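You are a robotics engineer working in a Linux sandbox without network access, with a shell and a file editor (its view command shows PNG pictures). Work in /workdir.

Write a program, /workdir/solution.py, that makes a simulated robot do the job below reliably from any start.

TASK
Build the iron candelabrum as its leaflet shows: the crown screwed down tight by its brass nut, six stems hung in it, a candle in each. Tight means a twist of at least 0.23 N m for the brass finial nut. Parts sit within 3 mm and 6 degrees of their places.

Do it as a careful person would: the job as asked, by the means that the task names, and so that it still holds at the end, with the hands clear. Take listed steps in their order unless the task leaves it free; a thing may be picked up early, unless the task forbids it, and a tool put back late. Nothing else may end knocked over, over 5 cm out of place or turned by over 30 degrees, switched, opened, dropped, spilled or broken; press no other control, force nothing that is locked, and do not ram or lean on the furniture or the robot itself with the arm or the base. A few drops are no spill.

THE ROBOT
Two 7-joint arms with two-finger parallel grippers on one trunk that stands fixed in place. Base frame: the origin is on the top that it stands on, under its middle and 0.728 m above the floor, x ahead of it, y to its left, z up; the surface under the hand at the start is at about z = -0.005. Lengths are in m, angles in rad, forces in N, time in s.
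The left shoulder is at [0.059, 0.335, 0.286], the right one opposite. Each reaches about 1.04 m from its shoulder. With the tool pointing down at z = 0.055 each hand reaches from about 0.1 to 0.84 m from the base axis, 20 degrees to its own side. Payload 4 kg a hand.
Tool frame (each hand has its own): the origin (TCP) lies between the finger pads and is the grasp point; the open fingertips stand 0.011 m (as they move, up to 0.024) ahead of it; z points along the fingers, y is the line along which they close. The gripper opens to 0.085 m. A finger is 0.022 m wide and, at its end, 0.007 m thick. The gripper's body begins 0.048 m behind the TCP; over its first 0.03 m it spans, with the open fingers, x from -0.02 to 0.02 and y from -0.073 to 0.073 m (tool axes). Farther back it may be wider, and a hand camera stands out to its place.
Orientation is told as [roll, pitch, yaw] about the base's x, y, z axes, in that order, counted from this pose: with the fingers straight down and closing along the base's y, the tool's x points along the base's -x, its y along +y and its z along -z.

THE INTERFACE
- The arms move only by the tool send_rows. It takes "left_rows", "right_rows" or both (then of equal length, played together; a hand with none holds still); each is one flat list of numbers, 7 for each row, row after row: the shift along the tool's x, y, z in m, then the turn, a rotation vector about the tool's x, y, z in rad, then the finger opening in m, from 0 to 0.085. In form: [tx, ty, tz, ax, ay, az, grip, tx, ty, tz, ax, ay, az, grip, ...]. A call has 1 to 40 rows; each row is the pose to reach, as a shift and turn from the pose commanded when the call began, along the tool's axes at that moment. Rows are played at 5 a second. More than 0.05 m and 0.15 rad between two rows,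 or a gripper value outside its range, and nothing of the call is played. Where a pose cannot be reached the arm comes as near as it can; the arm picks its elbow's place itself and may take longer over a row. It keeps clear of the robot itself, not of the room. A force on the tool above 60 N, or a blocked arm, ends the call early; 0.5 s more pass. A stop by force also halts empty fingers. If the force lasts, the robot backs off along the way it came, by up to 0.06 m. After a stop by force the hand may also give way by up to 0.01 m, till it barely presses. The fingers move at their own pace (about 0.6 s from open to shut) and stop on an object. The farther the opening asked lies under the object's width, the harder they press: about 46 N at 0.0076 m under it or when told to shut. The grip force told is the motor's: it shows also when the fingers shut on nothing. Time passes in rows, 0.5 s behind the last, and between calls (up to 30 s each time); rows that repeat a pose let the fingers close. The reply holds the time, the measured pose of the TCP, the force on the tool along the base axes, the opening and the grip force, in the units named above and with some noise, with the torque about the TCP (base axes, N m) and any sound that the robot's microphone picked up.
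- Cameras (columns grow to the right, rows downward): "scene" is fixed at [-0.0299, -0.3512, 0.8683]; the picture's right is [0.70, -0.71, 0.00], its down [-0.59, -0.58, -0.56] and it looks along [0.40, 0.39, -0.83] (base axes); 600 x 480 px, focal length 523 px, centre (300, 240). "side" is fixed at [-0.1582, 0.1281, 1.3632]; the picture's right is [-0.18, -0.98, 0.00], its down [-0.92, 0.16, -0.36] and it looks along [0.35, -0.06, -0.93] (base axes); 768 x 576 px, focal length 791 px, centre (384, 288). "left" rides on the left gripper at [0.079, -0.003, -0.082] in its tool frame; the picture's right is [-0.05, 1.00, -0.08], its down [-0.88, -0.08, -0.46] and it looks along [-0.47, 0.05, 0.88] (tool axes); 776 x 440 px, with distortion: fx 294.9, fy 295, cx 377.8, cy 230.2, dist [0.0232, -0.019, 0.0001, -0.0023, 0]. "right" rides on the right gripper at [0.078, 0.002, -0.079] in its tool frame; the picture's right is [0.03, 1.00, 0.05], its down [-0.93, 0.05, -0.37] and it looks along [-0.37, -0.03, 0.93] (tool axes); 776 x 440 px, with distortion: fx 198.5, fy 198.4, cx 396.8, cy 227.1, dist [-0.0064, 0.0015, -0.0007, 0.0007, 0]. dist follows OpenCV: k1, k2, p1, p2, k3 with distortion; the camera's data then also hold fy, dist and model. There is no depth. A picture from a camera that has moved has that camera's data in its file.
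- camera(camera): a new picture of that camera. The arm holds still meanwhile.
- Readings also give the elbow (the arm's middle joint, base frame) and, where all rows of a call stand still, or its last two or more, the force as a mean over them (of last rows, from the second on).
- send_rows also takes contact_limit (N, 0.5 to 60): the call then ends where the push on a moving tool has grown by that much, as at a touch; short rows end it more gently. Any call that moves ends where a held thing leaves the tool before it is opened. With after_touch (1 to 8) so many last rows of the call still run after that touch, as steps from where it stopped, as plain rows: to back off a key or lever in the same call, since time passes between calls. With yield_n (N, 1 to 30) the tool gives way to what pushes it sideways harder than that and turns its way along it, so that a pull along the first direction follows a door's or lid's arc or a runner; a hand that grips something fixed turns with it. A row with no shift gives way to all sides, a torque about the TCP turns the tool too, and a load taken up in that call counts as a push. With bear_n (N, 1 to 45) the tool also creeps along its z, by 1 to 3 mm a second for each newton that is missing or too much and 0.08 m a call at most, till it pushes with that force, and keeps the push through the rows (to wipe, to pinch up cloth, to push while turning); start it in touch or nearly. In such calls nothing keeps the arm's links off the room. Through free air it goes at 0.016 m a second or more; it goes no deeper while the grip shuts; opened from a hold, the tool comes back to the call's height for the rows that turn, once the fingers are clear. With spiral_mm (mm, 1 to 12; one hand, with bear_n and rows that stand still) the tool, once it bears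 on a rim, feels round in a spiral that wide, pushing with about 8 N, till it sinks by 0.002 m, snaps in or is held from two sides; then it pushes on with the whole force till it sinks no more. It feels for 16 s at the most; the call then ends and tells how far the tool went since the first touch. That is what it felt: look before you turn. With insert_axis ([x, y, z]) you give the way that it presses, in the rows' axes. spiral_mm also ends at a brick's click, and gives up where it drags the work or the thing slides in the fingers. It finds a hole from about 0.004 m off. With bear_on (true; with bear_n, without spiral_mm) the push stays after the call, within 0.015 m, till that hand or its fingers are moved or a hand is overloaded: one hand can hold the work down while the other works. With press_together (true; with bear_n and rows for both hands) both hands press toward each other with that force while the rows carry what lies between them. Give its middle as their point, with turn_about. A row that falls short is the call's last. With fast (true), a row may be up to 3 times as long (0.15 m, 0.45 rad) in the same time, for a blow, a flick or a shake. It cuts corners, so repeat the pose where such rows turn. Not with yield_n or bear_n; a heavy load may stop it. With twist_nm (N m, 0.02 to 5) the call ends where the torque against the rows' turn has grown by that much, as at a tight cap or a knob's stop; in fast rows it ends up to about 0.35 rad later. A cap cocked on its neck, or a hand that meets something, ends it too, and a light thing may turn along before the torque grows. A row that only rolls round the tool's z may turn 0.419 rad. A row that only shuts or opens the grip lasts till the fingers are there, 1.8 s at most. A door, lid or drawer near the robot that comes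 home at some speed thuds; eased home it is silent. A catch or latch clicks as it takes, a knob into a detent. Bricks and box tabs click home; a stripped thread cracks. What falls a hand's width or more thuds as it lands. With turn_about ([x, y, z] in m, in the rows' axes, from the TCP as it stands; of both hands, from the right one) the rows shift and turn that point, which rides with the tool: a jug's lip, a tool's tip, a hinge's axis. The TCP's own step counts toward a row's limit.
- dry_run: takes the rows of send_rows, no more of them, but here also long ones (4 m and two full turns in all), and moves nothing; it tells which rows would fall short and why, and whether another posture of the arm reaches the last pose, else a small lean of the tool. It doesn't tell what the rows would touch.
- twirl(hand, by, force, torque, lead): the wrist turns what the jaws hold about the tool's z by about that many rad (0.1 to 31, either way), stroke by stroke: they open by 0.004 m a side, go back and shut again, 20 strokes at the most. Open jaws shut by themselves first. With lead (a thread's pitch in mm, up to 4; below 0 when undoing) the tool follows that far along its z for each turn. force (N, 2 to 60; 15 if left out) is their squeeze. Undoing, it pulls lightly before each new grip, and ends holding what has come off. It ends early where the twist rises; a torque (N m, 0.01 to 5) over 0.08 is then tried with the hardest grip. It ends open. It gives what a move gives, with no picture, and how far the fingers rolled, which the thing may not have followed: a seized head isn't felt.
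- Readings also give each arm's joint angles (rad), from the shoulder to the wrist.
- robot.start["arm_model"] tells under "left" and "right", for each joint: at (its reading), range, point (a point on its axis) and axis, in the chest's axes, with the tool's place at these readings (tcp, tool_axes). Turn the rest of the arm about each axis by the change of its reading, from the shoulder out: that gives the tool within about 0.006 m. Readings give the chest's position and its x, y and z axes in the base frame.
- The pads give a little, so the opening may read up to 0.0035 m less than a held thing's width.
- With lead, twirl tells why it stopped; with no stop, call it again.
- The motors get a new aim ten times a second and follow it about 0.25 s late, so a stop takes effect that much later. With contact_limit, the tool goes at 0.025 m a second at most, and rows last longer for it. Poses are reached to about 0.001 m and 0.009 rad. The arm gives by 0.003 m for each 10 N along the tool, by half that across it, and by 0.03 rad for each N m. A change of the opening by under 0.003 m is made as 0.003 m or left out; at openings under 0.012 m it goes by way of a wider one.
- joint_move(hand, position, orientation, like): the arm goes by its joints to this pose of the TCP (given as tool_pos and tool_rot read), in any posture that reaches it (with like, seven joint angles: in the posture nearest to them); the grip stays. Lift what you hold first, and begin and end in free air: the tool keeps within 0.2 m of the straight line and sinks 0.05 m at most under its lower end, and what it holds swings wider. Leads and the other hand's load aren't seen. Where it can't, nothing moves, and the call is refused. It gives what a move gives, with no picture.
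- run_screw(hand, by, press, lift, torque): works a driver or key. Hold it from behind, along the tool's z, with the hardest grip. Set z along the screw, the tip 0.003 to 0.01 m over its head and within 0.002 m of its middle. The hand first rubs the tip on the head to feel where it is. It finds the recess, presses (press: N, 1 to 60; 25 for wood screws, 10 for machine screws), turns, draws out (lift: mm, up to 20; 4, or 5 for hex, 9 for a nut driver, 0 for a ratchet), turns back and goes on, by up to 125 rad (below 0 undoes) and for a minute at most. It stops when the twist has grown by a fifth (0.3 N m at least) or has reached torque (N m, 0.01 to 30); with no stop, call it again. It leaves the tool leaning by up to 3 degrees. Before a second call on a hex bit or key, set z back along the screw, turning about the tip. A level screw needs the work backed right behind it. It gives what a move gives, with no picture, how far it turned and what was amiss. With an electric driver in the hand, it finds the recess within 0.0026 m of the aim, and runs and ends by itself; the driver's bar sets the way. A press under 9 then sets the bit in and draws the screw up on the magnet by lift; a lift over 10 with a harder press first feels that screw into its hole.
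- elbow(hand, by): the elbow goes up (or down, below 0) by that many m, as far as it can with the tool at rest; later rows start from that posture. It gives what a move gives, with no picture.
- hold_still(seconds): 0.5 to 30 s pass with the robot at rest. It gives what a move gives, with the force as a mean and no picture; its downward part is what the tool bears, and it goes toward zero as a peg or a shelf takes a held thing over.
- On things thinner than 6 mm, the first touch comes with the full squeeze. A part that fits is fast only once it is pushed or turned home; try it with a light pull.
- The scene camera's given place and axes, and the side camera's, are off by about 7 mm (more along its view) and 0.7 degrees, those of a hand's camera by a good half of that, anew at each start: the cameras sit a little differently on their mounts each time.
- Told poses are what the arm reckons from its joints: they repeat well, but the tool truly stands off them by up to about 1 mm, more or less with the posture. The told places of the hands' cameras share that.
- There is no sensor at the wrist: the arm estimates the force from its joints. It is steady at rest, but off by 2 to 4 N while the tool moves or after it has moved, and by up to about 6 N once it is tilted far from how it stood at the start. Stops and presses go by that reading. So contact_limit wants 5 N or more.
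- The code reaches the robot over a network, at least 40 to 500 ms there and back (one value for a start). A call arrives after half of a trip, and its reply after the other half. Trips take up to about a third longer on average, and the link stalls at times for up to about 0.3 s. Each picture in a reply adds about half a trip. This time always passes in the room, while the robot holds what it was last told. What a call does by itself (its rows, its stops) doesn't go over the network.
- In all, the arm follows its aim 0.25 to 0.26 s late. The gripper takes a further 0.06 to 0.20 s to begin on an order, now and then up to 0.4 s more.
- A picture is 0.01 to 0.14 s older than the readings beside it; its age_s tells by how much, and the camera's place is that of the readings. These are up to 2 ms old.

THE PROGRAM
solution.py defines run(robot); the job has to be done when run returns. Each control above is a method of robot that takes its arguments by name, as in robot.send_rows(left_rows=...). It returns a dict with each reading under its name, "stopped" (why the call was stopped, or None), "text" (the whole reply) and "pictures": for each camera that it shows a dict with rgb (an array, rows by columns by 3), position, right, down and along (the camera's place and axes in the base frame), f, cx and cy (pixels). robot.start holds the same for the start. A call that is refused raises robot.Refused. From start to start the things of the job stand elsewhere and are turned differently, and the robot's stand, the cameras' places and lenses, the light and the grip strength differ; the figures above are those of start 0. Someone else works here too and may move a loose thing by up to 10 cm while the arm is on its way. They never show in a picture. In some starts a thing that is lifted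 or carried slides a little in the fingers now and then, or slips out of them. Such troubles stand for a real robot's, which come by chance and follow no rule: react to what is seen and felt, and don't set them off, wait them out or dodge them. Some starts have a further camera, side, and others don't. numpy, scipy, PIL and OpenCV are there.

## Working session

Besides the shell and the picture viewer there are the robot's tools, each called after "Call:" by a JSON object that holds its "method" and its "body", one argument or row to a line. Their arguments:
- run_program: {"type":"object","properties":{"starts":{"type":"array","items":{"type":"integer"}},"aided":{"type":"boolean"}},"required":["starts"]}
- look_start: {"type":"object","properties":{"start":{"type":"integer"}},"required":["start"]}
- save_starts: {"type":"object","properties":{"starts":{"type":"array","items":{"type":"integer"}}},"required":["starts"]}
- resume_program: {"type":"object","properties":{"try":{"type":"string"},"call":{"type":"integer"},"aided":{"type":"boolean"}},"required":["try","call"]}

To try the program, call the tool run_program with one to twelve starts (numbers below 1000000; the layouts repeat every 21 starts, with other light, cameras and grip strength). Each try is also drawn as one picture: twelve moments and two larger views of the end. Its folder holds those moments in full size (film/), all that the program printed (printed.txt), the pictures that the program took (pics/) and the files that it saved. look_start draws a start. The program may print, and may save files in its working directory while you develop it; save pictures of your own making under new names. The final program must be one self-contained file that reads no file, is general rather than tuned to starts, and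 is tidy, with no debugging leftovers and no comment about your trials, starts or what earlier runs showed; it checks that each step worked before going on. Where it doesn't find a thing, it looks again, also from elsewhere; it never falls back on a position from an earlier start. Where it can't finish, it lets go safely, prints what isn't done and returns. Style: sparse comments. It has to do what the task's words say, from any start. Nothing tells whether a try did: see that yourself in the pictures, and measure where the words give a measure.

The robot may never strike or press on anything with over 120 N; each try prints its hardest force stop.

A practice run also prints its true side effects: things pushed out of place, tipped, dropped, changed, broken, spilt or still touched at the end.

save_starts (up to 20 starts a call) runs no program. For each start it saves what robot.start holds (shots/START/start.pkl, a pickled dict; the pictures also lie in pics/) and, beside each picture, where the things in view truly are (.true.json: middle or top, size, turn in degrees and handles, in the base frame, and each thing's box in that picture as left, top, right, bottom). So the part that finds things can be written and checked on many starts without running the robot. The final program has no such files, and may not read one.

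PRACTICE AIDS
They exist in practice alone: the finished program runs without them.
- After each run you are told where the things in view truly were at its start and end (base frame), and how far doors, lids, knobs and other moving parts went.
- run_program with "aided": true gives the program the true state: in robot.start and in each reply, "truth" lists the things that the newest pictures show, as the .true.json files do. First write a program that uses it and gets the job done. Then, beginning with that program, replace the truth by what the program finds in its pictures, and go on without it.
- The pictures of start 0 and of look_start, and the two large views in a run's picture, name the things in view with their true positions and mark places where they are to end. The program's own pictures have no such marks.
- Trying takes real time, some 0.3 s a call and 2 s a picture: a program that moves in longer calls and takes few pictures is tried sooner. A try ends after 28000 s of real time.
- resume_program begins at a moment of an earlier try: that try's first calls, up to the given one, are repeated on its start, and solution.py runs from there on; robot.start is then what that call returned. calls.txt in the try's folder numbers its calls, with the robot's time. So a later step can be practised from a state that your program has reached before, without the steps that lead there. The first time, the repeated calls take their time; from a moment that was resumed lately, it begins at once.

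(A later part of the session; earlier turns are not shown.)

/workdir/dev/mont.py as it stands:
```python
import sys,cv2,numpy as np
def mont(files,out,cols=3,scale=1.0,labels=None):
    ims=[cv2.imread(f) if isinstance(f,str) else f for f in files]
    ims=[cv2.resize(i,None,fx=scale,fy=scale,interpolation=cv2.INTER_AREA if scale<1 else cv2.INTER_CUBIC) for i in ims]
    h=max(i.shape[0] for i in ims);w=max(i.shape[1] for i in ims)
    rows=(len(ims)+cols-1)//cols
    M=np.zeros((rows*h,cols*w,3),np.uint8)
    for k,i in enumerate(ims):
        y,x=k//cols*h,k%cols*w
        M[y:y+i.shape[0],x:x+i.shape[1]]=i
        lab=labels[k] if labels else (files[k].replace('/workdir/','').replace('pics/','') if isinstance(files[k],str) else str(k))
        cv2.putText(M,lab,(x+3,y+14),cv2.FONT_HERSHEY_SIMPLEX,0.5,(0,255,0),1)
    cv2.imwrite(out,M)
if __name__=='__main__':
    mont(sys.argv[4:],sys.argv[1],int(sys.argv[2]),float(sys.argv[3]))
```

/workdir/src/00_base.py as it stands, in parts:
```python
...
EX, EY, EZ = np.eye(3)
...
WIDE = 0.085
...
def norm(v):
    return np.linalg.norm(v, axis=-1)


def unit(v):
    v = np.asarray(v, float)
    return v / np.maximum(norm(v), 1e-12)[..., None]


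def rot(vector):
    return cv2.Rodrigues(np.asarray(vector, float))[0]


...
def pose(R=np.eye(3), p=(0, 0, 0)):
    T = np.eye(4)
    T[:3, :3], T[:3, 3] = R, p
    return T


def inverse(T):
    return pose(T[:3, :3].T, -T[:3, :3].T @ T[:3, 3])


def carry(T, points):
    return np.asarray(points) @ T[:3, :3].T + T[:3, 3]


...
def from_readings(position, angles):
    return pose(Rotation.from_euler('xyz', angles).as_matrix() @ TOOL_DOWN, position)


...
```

Call:
{"method": "run_program", "body": {
  "starts": [0],
  "aided": true
}}

```text
start 0: the program ran to its end; ended at 181 s after 81 calls; force stops 0; side effects: none; picture: runs/004_start0/film.png
truly, at the start (base frame, m): candelabrum foot middle [0.346, 0.125, 0.068], turned 40.0 degrees; iron crown ring middle [0.246, 0.43, 0.008], turned -88.0 degrees; iron candle stem middle [0.38, -0.032, 0.065], turned -84.0 degrees; thin dinner candle middle [0.247, -0.003, 0.046], turned -84.0 degrees; iron candle stem middle [0.387, -0.101, 0.065], turned -84.0 degrees; thin dinner candle middle [0.252, -0.051, 0.046], turned -84.0 degrees; iron candle stem middle [0.394, -0.17, 0.065], turned -84.0 degrees; thin dinner candle middle [0.257, -0.099, 0.046], turned -84.0 degrees; iron candle stem middle [0.449, -0.024, 0.065], turned -84.0 degrees; thin dinner candle middle [0.262, -0.147, 0.046], turned -84.0 degrees; iron candle stem middle [0.456, -0.094, 0.065], turned -84.0 degrees; thin dinner candle middle [0.267, -0.195, 0.046], turned -84.0 degrees; iron candle stem middle [0.553, -0.141, 0.012], turned 133.0 degrees; thin dinner candle middle [0.272, -0.243, 0.046], turned -84.0 degrees; brass finial nut middle [0.18, 0.217, 0.01], turned 121.0 degrees; candelabrum leaflet middle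 [0.538, 0.282, 0.118], turned -80.0 degrees
truly, at the end (base frame, m): candelabrum foot middle [0.346, 0.125, 0.068], turned 40.0 degrees; iron crown ring middle [0.246, 0.43, 0.008], turned -88.0 degrees; iron candle stem middle [0.38, -0.032, 0.065], turned -84.0 degrees; thin dinner candle middle [0.247, -0.003, 0.046], turned -84.0 degrees; iron candle stem middle [0.387, -0.101, 0.065], turned -84.0 degrees; thin dinner candle middle [0.252, -0.051, 0.046], turned -84.0 degrees; iron candle stem middle [0.394, -0.17, 0.065], turned -84.0 degrees; thin dinner candle middle [0.257, -0.099, 0.046], turned -84.0 degrees; iron candle stem middle [0.449, -0.024, 0.065], turned -84.0 degrees; thin dinner candle middle [0.262, -0.147, 0.046], turned -84.0 degrees; iron candle stem middle [0.456, -0.094, 0.065], turned -84.0 degrees; thin dinner candle middle [0.267, -0.195, 0.046], turned -84.0 degrees; iron candle stem middle [0.569, -0.22, 0.012], turned -44.0 degrees; thin dinner candle middle [0.272, -0.243, 0.046], turned -84.0 degrees; brass finial nut middle [0.18, 0.217, 0.01], turned 121.0 degrees; candelabrum leaflet middle [0.538, 0.282, 0.118], turned -80.0 degrees
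.1  0.1 -0.5] [ 0.001 -0.002  0.002] F [-0.6, -3.1, -0.9] [0.41, 0.03, 0.11] w 0.0853 0.1  
move right t 145.9 cmd [ 0.5491 -0.0865  0.0657] err [ 0.4 -0.3 -0.2] [0.001 0.003 0.002] F [-0.4, -1.4, -0.5] [0.14, 0.02, 0.09] w 0.0853 0.1  
move right t 147.9 cmd [ 0.5506 -0.1269  0.0975] err [0.2 0.1 0.2] [0.    0.    0.002] F [-0.4, 0.2, -2.4] [0.16, -0.19, -0.02] w 0.0853 0.1  
move right t 150.1 cmd [ 0.5506 -0.1269  0.2975] err [-0.2  0.1  0.1] [-0.001 -0.     0.001] F [-0.1, -1.3, -2.6] [0.45, 0.11, -0.08] w 0.0853 0.0  
move right t 152.8 cmd [ 0.2683 -0.191   0.1355] err [-0.3 -0.3  0.1] [-0.001 -0.     0.   ] F [-0.8, -1.4, -1.0] [0.15, -0.01, -0.01] w 0.0853 0.0  
move right t 154.6 cmd [ 0.2683 -0.191   0.2855] err [0.2 0.2 0.1] [0.001 0.    0.   ] F [-0.1, -3.0, -1.1] [0.34, 0.02, -0.03] w 0.0853 0.0  
jump right t 159.3 cmd [ 0.2188 -0.0385  0.1304] err [-0.  -0.4 -0.3] [-0.002 -0.001  0.003] F [-0.1, -2.0, -0.2] [0.28, 0.09, -0.08] w 0.0853 0.1  
   q0 [-0.34 -0.12 -0.84  2.   -0.07  1.23 -1.96] want [ 0.44  0.52 -0.84  2.05  0.48  0.86 -0.67] got [ 0.46  0.5  -0.82  2.05  0.46  0.85 -0.65]
move right t 161.1 cmd [ 0.2188 -0.0385  0.2804] err [-0.2  0.4 -0.4] [ 0.003 -0.005  0.003] F [0.0, -1.9, -0.6] [0.21, 0.0, -0.07] w 0.0853 0.0  
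move right t 163.7 cmd [0.1518 0.1731 0.2755] err [ 0.6 -0.5  0.6] [-0.002 -0.001 -0.001] F [0.9, -1.6, -1.4] [0.21, 0.04, 0.07] w 0.0853 0.0  
move right t 165.8 cmd [0.1505 0.171  0.0607] err [ 0.2 -0.4  0.6] [-0.005 -0.002 -0.002] F [0.3, -0.2, -0.9] [-0.05, 0.08, 0.06] w 0.0853 0.1  
move right t 168.1 cmd [0.1505 0.171  0.3107] err [-0.6 -0.9  1.7] [-0.001  0.001  0.001] F [0.0, -1.2, -1.6] [0.11, 0.15, 0.02] w 0.0853 0.0  
jump right t 172.0 cmd [0.1505 0.     0.2535] err [-0.3  0.   0. ] [0.001 0.    0.   ] F [-0.2, -0.9, -2.9] [0.11, 0.49, -0.23] w 0.0853 0.1  
   q0 [ 0.94  0.6  -0.87  1.21  0.47  1.5  -0.74] want [ 0.36  0.65 -0.67  1.68 -0.34  1.45 -0.9 ] got [ 0.36  0.65 -0.68  1.68 -0.33  1.44 -0.9 ]
refused it found no way there; nothing moved [ 0.38  0.77 -0.6   2.07  0.75 -1.22  0.05]
jump left t 178.0 cmd [0.36 0.45 0.36] err [-0.1  0.3 -0.3] [-0.002  0.002  0.   ] F [0.6, -0.3, 0.2] [-0.01, -0.06, 0.02] w 0.0853 0.0  
   q0 [-0.39  0.03 -0.01  1.66 -0.    1.45  2.03] want [-0.38  0.03  0.    1.66  0.    1.45  0.46] got [-0.35  0.03  0.03  1.66 -0.    1.45  0.46]
move left t 180.6 cmd [0.36 0.45 0.36] err [-0.1  0.3 -0.3] [-0.002  0.002  0.   ] F [0.7, -0.3, 0.3] [-0.02, -0.05, 0.02] w 0.0195 0.0
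```

```bash
cd /workdir; grep -v "^move" runs/004_start0/printed.txt | cut -c1-170 | head -34; grep "^move" runs/004_start0/printed.txt | awk 'length>160' | cut -c1-400; python3 dev/mont.py v/a.png 5 0.5 $(ls runs/004_start0/pics/*.png | grep -v 000_)
```

```text
jump right t 15.1 cmd [ 0.3  -0.5   0.38] err [ 0.  -0.3 -0.1] [0.    0.    0.005] F [0.5, -2.0, -2.1] [0.15, 0.1, -0.01] w 0.0853 0.1  
   q0 [-0.65  0.37 -1.37  1.49  0.36  1.58  2.44] want [-0.62 -0.05  0.    1.67  0.    1.52 -2.52] got [-0.79 -0.04 -0.16  1.67 -0.01  1.52 -2.51]
jump left t 17.6 cmd [0.4  0.25 0.33] err [ 0.3  0.2 -0.3] [ 0.002 -0.002 -0.002] F [2.3, -1.1, 0.6] [0.18, 0.17, -0.06] w 0.0853 0.0  
   q0 [-0.13  0.26 -0.7   1.42  0.17  1.52  2.58] want [-0.78  0.33 -1.33  1.65  0.32  1.41  2.55] got [-0.78  0.33 -1.33  1.66  0.32  1.41  2.55]
jump left t 21.6 cmd [0.32 0.12 0.25] err [ 0.2 -0.2  0.3] [ 0.002  0.003 -0.004] F [1.1, 0.9, 0.3] [-0.04, 0.13, 0.02] w 0.0853 0.0  
   q0 [-0.78  0.33 -1.33  1.66  0.32  1.41  2.55] want [-0.29  0.36 -1.25  1.89  0.37  1.16  1.55] got [-0.28  0.35 -1.24  1.88  0.36  1.17  1.56]
jump left t 25.7 cmd [0.3  0.15 0.25] err [0.  0.  0.4] [ 0.    -0.003 -0.005] F [1.1, -0.4, -0.2] [0.01, 0.16, -0.17] w 0.0853 0.0  
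   q0 [-0.28  0.35 -1.24  1.88  0.36  1.17  1.56] want [-0.53  0.33 -1.45  1.98  0.36  1.15  0.48] got [-0.53  0.31 -1.43  1.98  0.34  1.14  0.5 ]
jump left t 29.9 cmd [0.25 0.3  0.22] err [0.1 0.2 0.2] [-0.001  0.001 -0.   ] F [0.0, -1.3, 0.0] [0.19, 0.01, -0.07] w 0.0853 0.0  
   q0 [-0.53  0.31 -1.43  1.98  0.34  1.14  0.5 ] want [-1.8   0.29 -2.15  2.29  0.29  1.03  0.22] got [-1.72  0.32 -2.11  2.29  0.32  1.04  0.16]
jump left t 33.0 cmd [0.27 0.1  0.22] err [0.3 0.  0. ] [ 0.001 -0.     0.003] F [1.0, 1.9, -0.5] [-0.26, 0.15, -0.05] w 0.0853 0.1  
   q0 [-1.72  0.32 -2.11  2.29  0.32  1.04  0.16] want [-1.32 -0.33 -1.82  2.01 -0.36  1.07 -0.29] got [-1.31 -0.36 -1.78  2.01 -0.39  1.09 -0.26]
jump left t 36.6 cmd [0.27 0.2  0.25] err [ 0.3 -0.3  0.5] [-0.002 -0.002  0.003] F [0.9, -1.5, -1.1] [0.19, 0.15, -0.11] w 0.0853 0.2  
   q0 [-1.31 -0.36 -1.78  2.01 -0.39  1.09 -0.26] want [-1.22 -0.53 -1.16  2.1  -0.5   1.3  -1.1 ] got [-1.21 -0.52 -1.16  2.1  -0.5   1.3  -1.11]
jump left t 40.5 cmd [0.3078 0.1132 0.2097] err [ 0.1  0.2 -0.3] [ 0.003 -0.004  0.001] F [0.0, 1.1, 0.3] [-0.22, -0.12, -0.06] w 0.0853 0.1  
   q0 [-1.21 -0.52 -1.16  2.1  -0.5   1.3  -1.11] want [-1.52 -0.62 -1.61  1.95 -0.67  1.31 -0.14] got [-1.51 -0.63 -1.6   1.96 -0.68  1.31 -0.14]
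jump left t 52.2 cmd [0.3306 0.2435 0.0615] err [-0.5 -0.1  0.1] [-0.     0.     0.001] F [6.0, 1.2, 4.8] [0.44, -0.15, -1.13] w 0.0853 0.1  
   q0 [-1.7  -0.51 -2.11  1.41 -0.02  1.69  1.09] want [-1.3   1.52 -0.65  2.1  -0.4   0.79  2.7 ] got [-1.32  1.54 -0.68  2.1  -0.35  0.77  2.66]
no posture [0.20576284 0.43       0.14449709]
jump left t 84.6 cmd [0.36 0.45 0.36] err [0.1 0.1 0.2] [-0.    -0.002  0.001] F [1.4, -1.0, -0.3] [0.15, 0.14, 0.04] w 0.0853 0.1  
   q0 [-0.37 -0.09 -1.21  2.03  0.1   1.52  0.45] want [-0.38  0.03  0.    1.66  0.    1.45  2.03] got [-0.39  0.03 -0.01  1.66 -0.    1.45  2.03]
jump right t 99.8 cmd [ 0.35 -0.1   0.33] err [-0.5  0.1 -0.5] [-0.002  0.    -0.002] F [0.6, -1.6, 0.1] [0.21, 0.12, 0.09] w 0.0853 0.0  
   q0 [-0.79 -0.04 -0.16  1.67 -0.01  1.52 -2.51] want [ 0.67  0.15  0.    1.62 -0.    1.37  2.48] got [ 0.58  0.15 -0.1   1.62  0.02  1.37  2.45]
jump right t 101.2 cmd [ 0.45 -0.1   0.25] err [ 0.1 -0.4 -0.2] [-0.002  0.002 -0.002] F [-0.6, -0.3, -1.0] [-0.07, -0.06, 0.11] w 0.0853 0.1  
   q0 [ 0.58  0.15 -0.1   1.62  0.02  1.37  2.45] want [ 0.53  0.39  0.    1.56 -0.    1.2   2.61] got [ 0.52  0.39 -0.01  1.55  0.    1.2   2.61]
jump right t 104.7 cmd [ 0.35 -0.05  0.25] err [-0.4 -0.1  0.3] [ 0.001 -0.004 -0.002] F [0.6, -1.7, -1.8] [0.26, 0.15, 0.04] w 0.0853 0.0  
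   q0 [ 0.52  0.39 -0.01  1.55  0.    1.2   2.61] want [ 0.11  0.43 -0.94  1.69  0.37  1.21  2.7 ] got [ 0.1   0.43 -0.95  1.7   0.38  1.2   2.7 ]
jump right t 120.7 cmd [ 0.36 -0.15  0.22] err [ 0.1 -0.3  0.1] [ 0.    -0.004 -0.001] F [0.3, -1.5, -0.5] [0.09, 0.02, 0.0] w 0.0853 0.1  
   q0 [ 0.1   0.43 -0.95  1.7   0.38  1.2   2.7 ] want [-0.29  0.4  -1.1   1.91  0.4   1.08 -2.51] got [-0.26  0.37 -1.04  1.91  0.37  1.06 -2.48]
jump right t 123.3 cmd [ 0.3  -0.05  0.25] err [-0.4  0.2 -0.2] [-0.001  0.001 -0.   ] F [-0.4, -2.6, 0.1] [0.28, -0.01, 0.08] w 0.0853 0.0  
   q0 [-0.26  0.37 -1.04  1.91  0.37  1.06 -2.48] want [ 0.06  0.39 -1.08  1.79  0.37  1.18 -2.  ] got [ 0.09  0.37 -1.03  1.79  0.34  1.17 -1.97]
jump right t 127.4 cmd [ 0.4  -0.15  0.2 ] err [0.2 0.3 0.4] [ 0.     0.006 -0.006] F [-0.7, 0.2, -2.3] [0.03, -0.04, -0.02] w 0.0853 0.0  
   q0 [ 0.09  0.37 -1.03  1.79  0.34  1.17 -1.97] want [-0.18  0.46 -0.92  1.85  0.42  1.04 -0.95] got [-0.16  0.45 -0.9   1.84  0.4   1.04 -0.94]
jump right t 132.6 cmd [ 0.35 -0.2   0.2 ] err [0.3 0.1 0.2] [ 0.003 -0.003 -0.004] F [0.2, -1.5, -1.7] [0.19, 0.04, 0.02] w 0.0853 0.1  
move left t 73.4 cmd [0.1434 0.237  0.0752] err [ 37.1 116.8  53.2] [-0.013  0.046  0.638] F [0.5, 1.9, 0.1] [-0.29, -0.02, -0.13] w 0.0853 0.0  ['left hand out of reach, approached as far as the arm can: row 7 (row 7: joint 4 at its end (1 is at the shoulder); short by 0.003 m and 0.017 rad)']
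```

View /workdir/v/a.png

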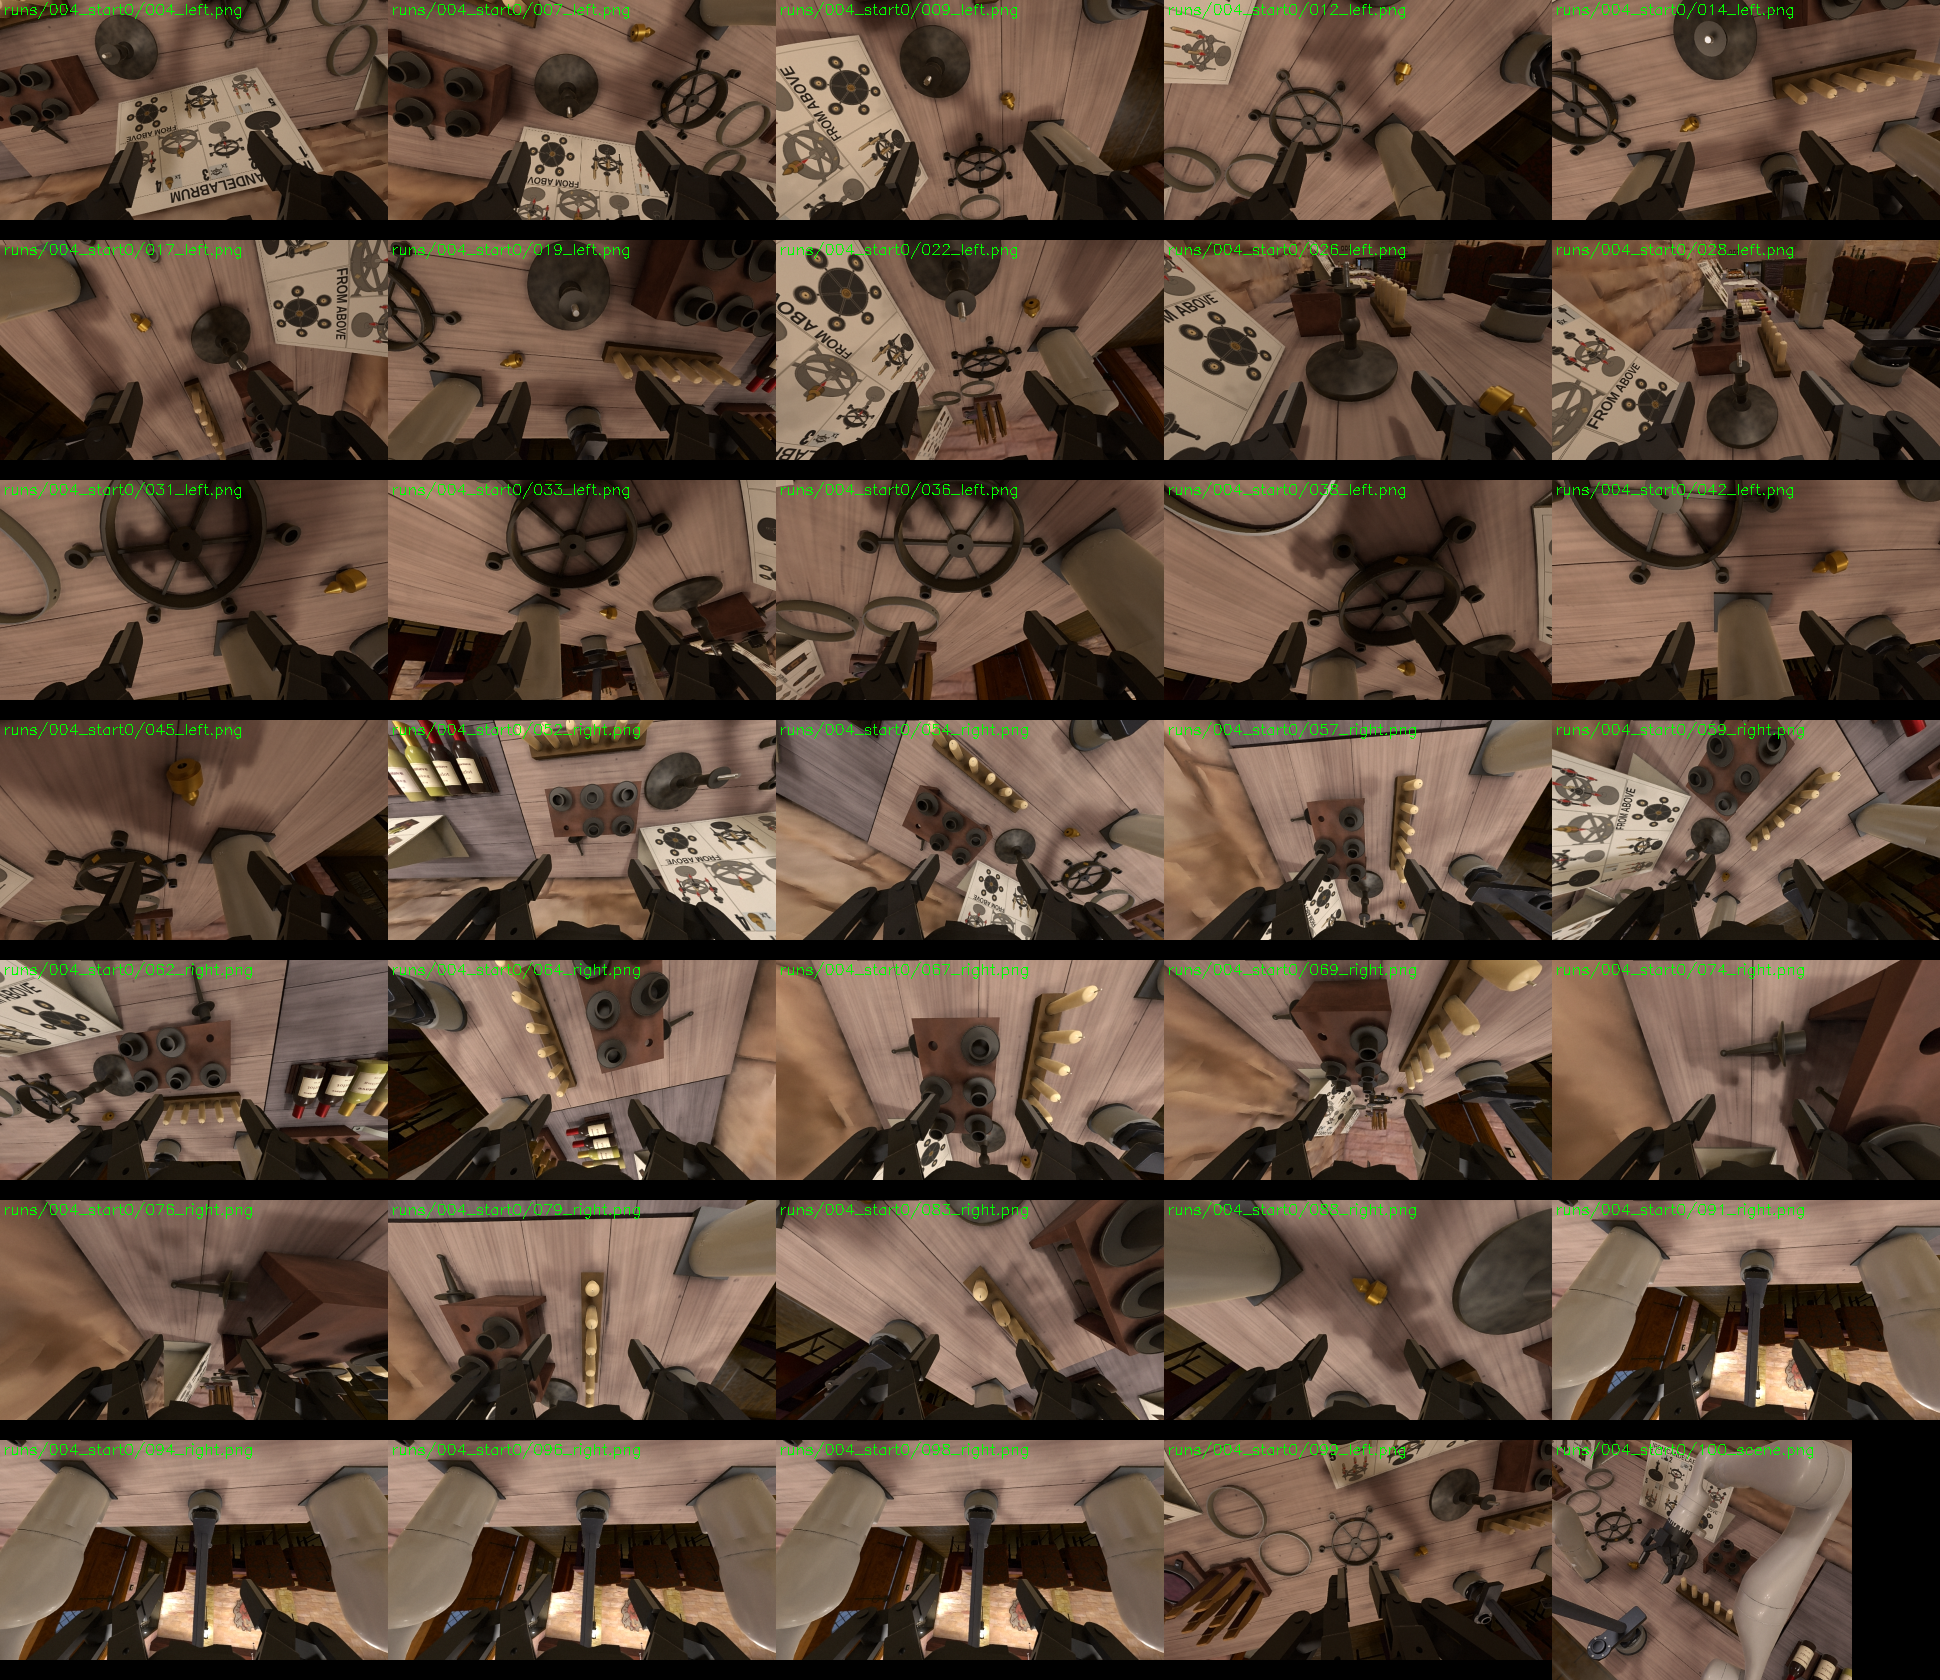

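```bash
cd /workdir; cat > src/15_hand.py <<'E'
# ---------------------------------------------------------------- shape of the hand

def fingertip(opening):
    """How far the fingertips stand ahead of the TCP."""
    return np.sqrt(0.0575 ** 2 - (opening / 2 - 0.0057) ** 2) - 0.033


def finger_blocks(opening):
    """The links of both fingers, each as the eight corners of a block in the tool frame."""
    w, tip = opening / 2, fingertip(opening)
    drive = 0.8 * (1 - opening / WIDE) - 0.13
    ky, kz = 0.0306 + 0.0318 * np.cos(drive), -0.0835 + 0.0318 * np.sin(drive)
    outlines = [
        (0.011, [(w, tip), (w + 0.0075, tip), (w, tip - 0.038), (w + 0.0075, tip - 0.038)]),
        (0.008, [(w + 0.006, tip - 0.005), (w + 0.009, tip - 0.005), (w + 0.006, tip - 0.036), (w + 0.017, tip - 0.036)]),
        (0.014, [(w + 0.002, tip - 0.037), (w + 0.018, tip - 0.035), (w + 0.002, tip - 0.052), (w + 0.032, tip - 0.048)]),
        (0.0198, [(w + 0.001, tip - 0.038), (w + 0.014, tip - 0.041), (0.006, -0.074), (0.022, -0.081)]),
        (0.0198, [(w + 0.018, tip - 0.046), (w + 0.032, tip - 0.045), (ky - 0.008, kz), (ky + 0.008, kz)])]
    return [np.array([(sx * x, sy * y, z) for sx in (-1, 1) for y, z in corners])
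            for x, corners in outlines for sy in (-1, 1)]


def block(low, high):
    return np.array([(x, y, z) for x in (low[0], high[0]) for z in (low[2], high[2]) for y in (low[1], high[1])])


def skin(corners, step):
    """Points on the faces of an eight-cornered block."""
    c = corners.reshape(2, 2, 2, 3)
    weights = []
    for k in range(3):
        t = np.linspace(0, 1, int(np.ceil(norm(np.diff(c, axis=k)).max() / step)) + 1)
        weights.append(np.stack([1 - t, t], 1))
    grid = np.einsum('ia,jb,kc,abcd->ijkd', *weights, c)
    outer = np.ones(grid.shape[:3], bool)
    outer[1:-1, 1:-1, 1:-1] = False
    return grid[outer]


PALM = block((-0.03, -0.04, -0.095), (0.03, 0.04, -0.064))


E
cat > src/20_view.py <<'E'
# ---------------------------------------------------------------- pictures

class Mount:
    """How a camera truly sits, as a correction of its told pose."""

    def __init__(self):
        self.fix = np.zeros(6)


class View:
    """A picture with its camera. For a hand's camera, tool and opening tell how the hand stood."""

    def __init__(self, picture, mount, tool=None, opening=WIDE):
        self.rgb = np.ascontiguousarray(picture['rgb'], np.uint8)
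        self.size = self.rgb.shape[1::-1]
        u, _, vt = np.linalg.svd(np.array([picture[k] for k in ('right', 'down', 'along')], float).T)
        self.told = pose(u @ vt, picture['position'])
        self.f = np.array([picture['f'], picture.get('fy', picture['f'])], float)
        self.centre = np.array([picture['cx'], picture['cy']], float) - 0.5
        self.dist = np.array(picture.get('dist', np.zeros(5)), float)
        self.mount, self.tool, self.opening = mount, tool, opening
        self.own_fix = np.zeros(6)
        self.covers = []
        self.refresh()

    def refresh(self):
        fix = self.mount.fix + self.own_fix
        self.T = self.told @ pose(rot(fix[3:]), fix[:3])
        self.eye = self.T[:3, 3]
        self._open = self._tones = None

    def project(self, points):
        """Pixels of the points, far outside the picture for those that the lens cannot see."""
        local = (np.asarray(points) - self.eye) @ self.T[:3, :3]
        depth = np.maximum(local[..., 2], 1e-4)
        x, y = local[..., 0] / depth, local[..., 1] / depth
        k1, k2, p1, p2, k3 = self.dist
        widest = 1.08 * norm((np.abs(self.centre - np.divide(self.size, 2)) + np.divide(self.size, 2)) / self.f) ** 2
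        r2 = x * x + y * y
        near = r2 < widest
        r2 = np.minimum(r2, widest)
        gain = 1 + r2 * (k1 + r2 * (k2 + r2 * k3)) + 2 * (p1 * y + p2 * x) * near
        return np.clip(np.stack([x * gain + p2 * r2, y * gain + p1 * r2], -1) * self.f + self.centre, -9000, 9000)

    def local_rays(self, pixels):
        K = np.array([[self.f[0], 0, self.centre[0]], [0, self.f[1], self.centre[1]], [0, 0, 1]])
        flat = cv2.undistortPointsIter(np.asarray(pixels, float).reshape(-1, 1, 2), K, self.dist, None, None,
                                       (cv2.TERM_CRITERIA_COUNT, 25, 0)).reshape(-1, 2)
        return unit(np.c_[flat, np.ones(len(flat))])

    def rays(self, pixels):
        return self.local_rays(pixels) @ self.T[:3, :3].T

    @property
    def open(self):
        """Mask of the pixels that the robot does not cover."""
        if self._open is None:
            mask = np.ones(self.size[::-1], np.uint8)
            own = [] if self.tool is None else [carry(self.tool, b) for b in finger_blocks(self.opening) + [PALM]]
            for points in own + self.covers:
                points = points[(points - self.eye) @ self.T[:3, 2] > 0.005]
                if len(points) > 2:
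                    cv2.fillConvexPoly(mask, cv2.convexHull(self.project(points).astype(np.int32)), 0)
            self._open = cv2.erode(mask, np.ones((5, 5), np.uint8), borderValue=0)
        return self._open

    @property
    def tones(self):
        """The picture in logarithms, so that an edge counts the same in light and in shade."""
        if self._tones is None:
            self._tones = cv2.GaussianBlur(self.rgb.astype(np.float32), (0, 0), 0.7)
        return self._tones

    def sees(self, pixels):
        return sample(self.open, pixels, cv2.INTER_NEAREST) > 0


def sample(image, pixels, method=cv2.INTER_LINEAR):
    flat = pixels.reshape(-1, 2).astype(np.float32)
    count = len(flat)
    flat = np.pad(flat, ((0, 512 - count % 512), (0, 0))).reshape(-1, 512, 2)
    values = cv2.remap(image, flat, None, method).reshape(-1, *image.shape[2:])[:count]
    return values.reshape(pixels.shape[:-1] + image.shape[2:])


def meet(a, u, b, v):
    """Distances along the rays a + s u and b + t v to where they pass closest."""
    uv, gap = np.sum(u * v, -1), b - a
    ug, vg = np.sum(u * gap, -1), np.sum(v * gap, -1)
    det = np.maximum(1 - uv ** 2, 1e-9)
    return (ug - uv * vg) / det, (uv * ug - vg) / det


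E
cat > dev/load.py <<'E'
import sys,json,glob,os,pickle,time
import numpy as np,cv2
np.set_printoptions(precision=4,suppress=True,linewidth=200)
sys.path.insert(0,'/workdir/dev')
from mont import mont
for _f in sorted(glob.glob('/workdir/src/*.py')): exec(compile(open(_f).read(),_f,'exec'))
def loadpic(f):
    d=json.load(open(f[:-4]+'.json'));d['rgb']=cv2.imread(f)[:,:,::-1];return d
def loadrun(run,start,mounts=None,skip0=True):
    st=pickle.load(open(f'/workdir/shots/{start}/start.pkl','rb'))
    mounts=mounts or {k:Mount() for k in ('left','right','scene','side')};V={}
    rel={h:inverse(View(st['pictures'][h],Mount()).told)@from_readings(st[h+'_tool_pos'],st[h+'_tool_rot']) for h in ('left','right')}
    for f in sorted(glob.glob(f'/workdir/runs/{run:03d}_*/pics/*.png')):
        k,h=os.path.basename(f)[:-4].split('_')
        if skip0 and int(k)==0: continue
        v=View(loadpic(f),mounts[h]);v.name=h
        if h in rel: v.tool=v.told@rel[h]
        V[int(k)]=v
    return V,mounts
E
cat > dev/t3.py <<'E'
from load import *
V,M=loadrun(4,0);V[99].opening=0.0195
for k in (94,96,98,100): del V[k]
keys=list(V);views=[V[k] for k in keys]
sift=cv2.SIFT_create(2500,contrastThreshold=0.01)
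F=[]
for v in views:
    g=cv2.cvtColor(v.rgb,cv2.COLOR_RGB2GRAY);g=(255*np.sqrt(g/255.)).astype(np.uint8)
    kp,d=sift.detectAndCompute(g,cv2.erode(v.open,np.ones((41,41),np.uint8)))
    px=np.array([k.pt for k in kp])-0.25;sz=np.array([k.size for k in kp]);ok=sz<9
    F.append((v.local_rays(px)[ok],np.sqrt(d/d.sum(1,keepdims=True))[ok]))
print([len(f[0]) for f in F])
I,J,U,W=[],[],[],[]
for i,j in itertools.combinations(range(len(views)),2):
    a,b=views[i],views[j]
    S=F[i][1]@F[j][1].T
    o=np.argsort(-S,1)[:,:2];r=np.arange(len(S));d=np.sqrt(2-2*S[r[:,None],o].clip(0,1))
    ok=(d[:,0]<0.75*d[:,1])&(S.argmax(0)[o[:,0]]==r)
    u,w=F[i][0][ok],F[j][0][o[ok,0]]
    uu,ww=u@a.T[:3,:3].T,w@b.T[:3,:3].T
    s,t=meet(a.eye,uu,b.eye,ww);gap=norm(a.eye+s[:,None]*uu-b.eye-t[:,None]*ww)
    ok=(s>0.08)&(t>0.08)&(s<1.2)&(gap<0.012+0.015*s)&((a.eye+s[:,None]*uu)[:,2]>-0.06)
    if ok.sum()>5: I+=[i]*ok.sum();J+=[j]*ok.sum();U.append(u[ok]);W.append(w[ok])
I,J,U,W=np.array(I),np.array(J),np.vstack(U),np.vstack(W);print(len(I),np.bincount(np.r_[I,J]))
told=np.array([v.told for v in views]);hand=np.array([v.name=='right' for v in views]).astype(int)
def res(x,own,geo=False):
    fix=x[:12].reshape(2,6)[hand]
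    if own: fix=fix+x[18:].reshape(-1,6)
    R=told[:,:3,:3]@Rotation.from_rotvec(fix[:,3:]).as_matrix();e=told[:,:3,3]+np.einsum('nij,nj->ni',told[:,:3,:3],fix[:,:3])
    k=x[12:18].reshape(2,3)[hand]
    def ad(u,k): return unit(np.c_[u[:,:2]*(1+k[:,:1])+k[:,1:]*u[:,2:],u[:,2]])
    u=np.einsum('nij,nj->ni',R[I],ad(U,k[I]));w=np.einsum('nij,nj->ni',R[J],ad(W,k[J]))
    b=e[J]-e[I];r=np.sum(b*np.cross(u,w),1)/np.sqrt(norm(np.cross(b,u))**2+norm(np.cross(b,w))**2)
    if geo:
        s,t=meet(e[I],u,e[J],w);return r,e[I]+s[:,None]*u,norm(np.cross(u,w))
    r=r/0.001;r=np.sign(r)*np.sqrt(np.log1p((r/SC)**2))*SC
    return np.r_[r,x[:12]/np.tile([.004]*3+[.007]*3,2),x[12:18]/KP,(x[18:].reshape(-1,6)/([.0005]*3+[.001]*3)).ravel()]
for KP in (0.01,1e-6):
  x=np.zeros(18)
  for SC,own in ((10,0),(3,0),(1,0),(1,1)):
    if own: x=np.r_[x,np.zeros(6*len(views))]
    o=optimize.least_squares(res,x,args=(own,),x_scale=0.001,max_nfev=25);x=o.x
    r,P,par=res(x,own,True);ok=(abs(r)<0.001)&(par>0.25)&(abs(P[:,2]+.005)<0.005)
    print(SC,own,round(o.cost),np.median(abs(r)).round(5),(x[:18]*1000).round(1),np.percentile(P[ok,2]*1000,[25,50,75]).round(2),ok.sum())
print((x[18:].reshape(-1,6)*1000).std(0))
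pickle.dump((x[:12].reshape(2,6),dict(zip(keys,x[18:].reshape(-1,6)))),open('/workdir/dev/cal4.pkl','wb'))
M['left'].fix=x[:6];M['right'].fix=x[6:12]
ims=[]
for k in (42,99,74,83):
    v=V[k];v.refresh();im=(255*(v.rgb[:,:,::-1]/255.)**0.6).astype(np.uint8).copy()
    cv2.drawContours(im,cv2.findContours(v.open,cv2.RETR_LIST,cv2.CHAIN_APPROX_NONE)[0],-1,(0,255,0));ims.append(im)
mont(ims,'/workdir/v/a.png',2)
E
time python3 dev/t3.py
```

```text
[1621, 1395, 1147, 1065, 920, 1076, 1012, 1491, 1302, 1734, 714, 996, 905, 745, 651, 680, 1452, 1219, 1165, 1493, 1250, 1298, 905, 1413, 432, 636, 1049, 1057, 572, 1324, 1423]
2887 [342 522 631 206 228 495 157 487 132 379  44  63 113  24  69  19 266 260 256 298  93 122 172  14  19   0 106  65  39  60  93]
10 0 27428 0.00079 [-5.1  2.8  1.   0.9 -0.9  1.9 -4.3  4.3  2.2 -0.6  1.6  0.8 -2.  -1.1 -0.6 -7.7 -1.7 -0.9] [-5.96 -5.01 -3.88] 332
3 0 7204 0.00074 [-5.2  3.   1.8  1.9 -1.3  2.2 -4.4  4.9  3.3  0.8  1.3  0.9  0.1 -0.3 -0.  -4.2 -0.9 -0.9] [-5.67 -4.8  -3.99] 334
1 0 1808 0.00071 [-5.2  3.   1.8  2.  -1.6  2.3 -4.7  5.3  3.7  1.2  1.   1.1  0.5 -0.1  0.1 -2.7  0.5 -1.5] [-5.57 -4.72 -3.82] 335
1 1 1722 0.00059 [-5.4  3.3  1.1  1.4 -1.5  2.3 -4.5  5.2  4.   2.   1.6  0.8 -1.5  0.4 -1.3 -1.8 -0.8 -0.9] [-5.66 -4.79 -3.94] 389
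10 0 27527 0.00077 [-5.4  2.9  1.6  1.7 -1.1  2.  -4.6  4.4  4.3  0.6  1.2  1.1 -0.  -0.   0.  -0.  -0.   0. ] [-5.71 -4.83 -3.89] 314
3 0 7220 0.00074 [-5.3  3.   1.7  1.9 -1.3  2.2 -4.6  5.   4.4  1.7  1.1  1.1  0.  -0.   0.  -0.  -0.  -0. ] [-5.61 -4.8  -4.04] 327
1 0 1812 0.00072 [-5.2  3.   1.7  1.8 -1.7  2.3 -4.5  5.2  4.4  2.1  1.   1.2  0.  -0.   0.  -0.   0.  -0. ] [-5.52 -4.73 -3.88] 329
1 1 1724 0.00059 [-5.4  3.2  1.5  2.2 -1.4  2.1 -4.7  5.1  4.4  2.4  1.6  0.8 -0.   0.  -0.  -0.  -0.  -0. ] [-5.63 -4.78 -3.88] 385
[0.1747 0.16   0.1509 0.3506 0.3095 0.3624]
real	0m22.579s
user	0m36.908s
sys	0m0.664s
```

View /workdir/v/a.png

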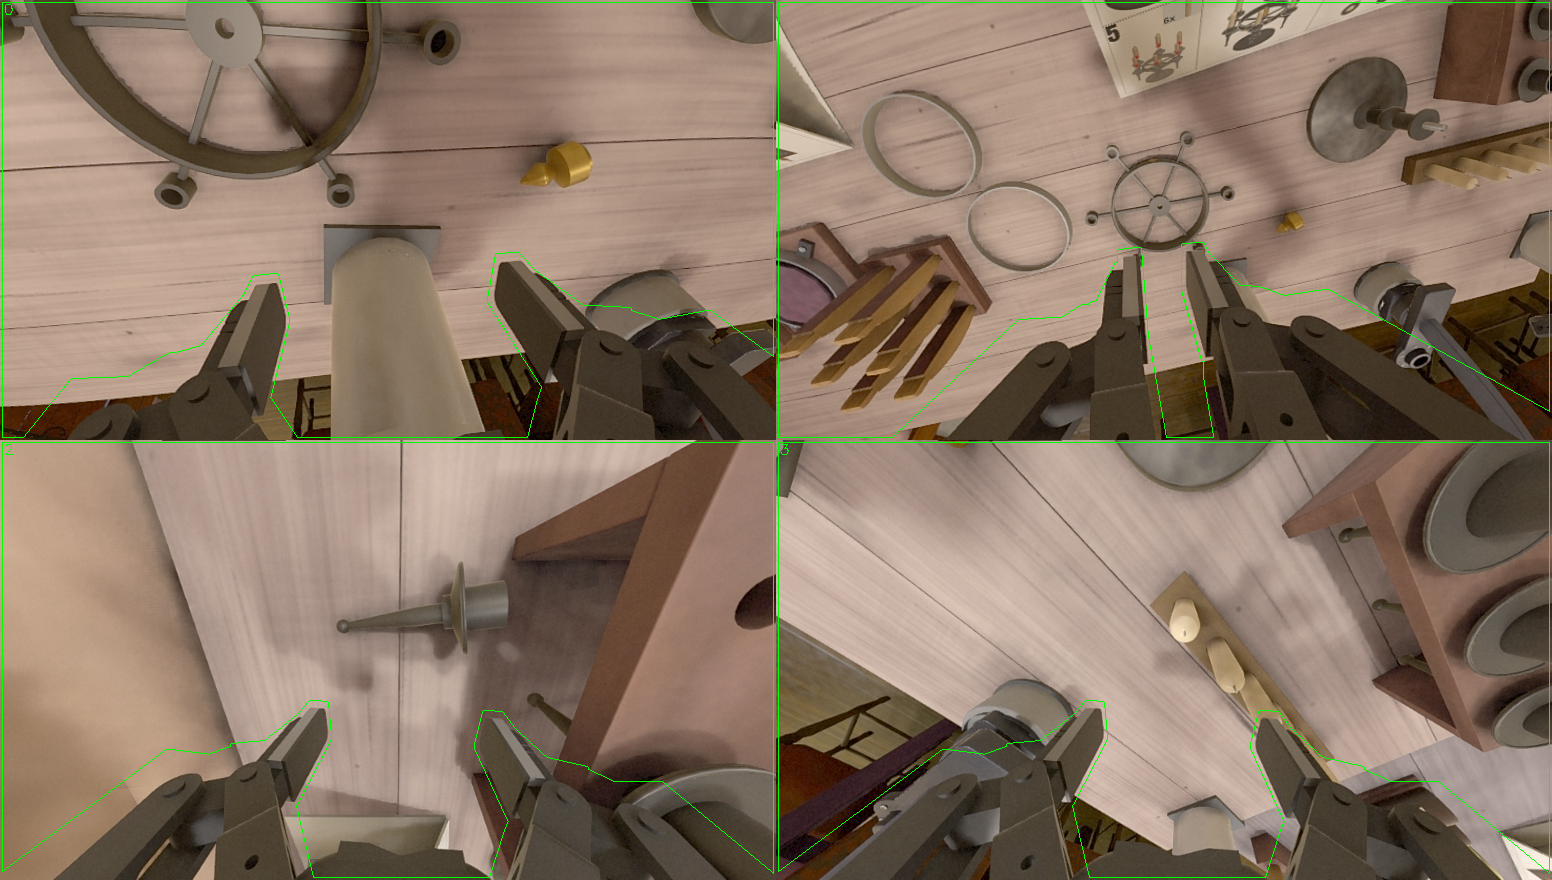

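```bash
cd /workdir; cat > dev/g0.py <<'E'
from load import *
V,M=loadrun(4,0);V[99].opening=0.0195
x,own=pickle.load(open('/workdir/dev/cal4.pkl','rb'))
M['left'].fix,M['right'].fix=x
for k,o in own.items(): V[k].own_fix=o;V[k].refresh()
V3,_=loadrun(3,0,M)
def bright(im,g=0.55): return (255*(im/255.)**g).astype(np.uint8)
def plane(v,o,ex,ey,xr,yr,ppm=6,g=0.55):
    xs=np.arange(xr[0]*ppm,xr[1]*ppm)/ppm/1000;ys=np.arange(yr[1]*ppm,yr[0]*ppm,-1)/ppm/1000
    P=np.array(o)+xs[None,:,None]*ex+ys[:,None,None]*ey
    im=bright(sample(v.rgb,v.project(P),cv2.INTER_CUBIC)[:,:,::-1],g).copy();ov=im.copy()
    for a in range(-300,300,10):
        X=int((a-xr[0])*ppm);Y=int((yr[1]-a)*ppm)
        cv2.line(ov,(X,0),(X,9999),(0,255,255));cv2.line(ov,(0,Y),(9999,Y),(0,255,255))
    im=cv2.addWeighted(im,.8,ov,.2,0)
    for a in range(-300,300,10):
        X=int((a-xr[0])*ppm);Y=int((yr[1]-a)*ppm)
        cv2.putText(im,str(a),(X,im.shape[0]-4),0,.35,(0,255,255));cv2.putText(im,str(a),(0,Y),0,.35,(0,255,255))
    return im
def side(v,o,ax,xr,yr,ppm=6):
    ax=unit(ax);return plane(v,o,unit(np.cross(ax,v.eye-o)),ax,xr,yr,ppm)
def hit(v,px,z):
    d=v.rays([px])[0];return v.eye+d*(z-v.eye[2])/d[2]
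if __name__=='__main__':
    tz=-0.0048
    tip=hit(V[74],(343,186),tz+0.0035);cup=hit(V[74],(505,162),tz+0.0295);ax=unit(cup-tip);print(tip,cup,ax)
    a=hit(V[42],(520,182),tz+.0155);b=hit(V[42],(582,158),tz+.0155);print(a,b,(a+b)/2)
    ims=[side(V[26],np.array([.346,.125,tz]),EZ,(-80,30),(-5,155)),side(V[74],tip-ax*.0035,ax,(-35,35),(-5,120),7.5),
      np.vstack([side(V[k],b,a-b,(-25,25),(-5,48),6) for k in (42,31,88)]),side(V3[25],np.array([.247,-.003,tz]),EZ,(-25,25),(-5,110),7.5)]
    ims=[np.pad(i,((0,960-len(i)),(0,0),(0,0))) for i in ims]
    cv2.imwrite('/workdir/v/a.png',np.hstack(ims))
E
python3 dev/g0.py
```

```text
[ 0.5994 -0.1282 -0.0013] [ 0.4993 -0.1572  0.0247] [-0.9318 -0.2704  0.2421]
[0.1686 0.2363 0.0107] [0.1902 0.1964 0.0107] [0.1794 0.2164 0.0107]
```

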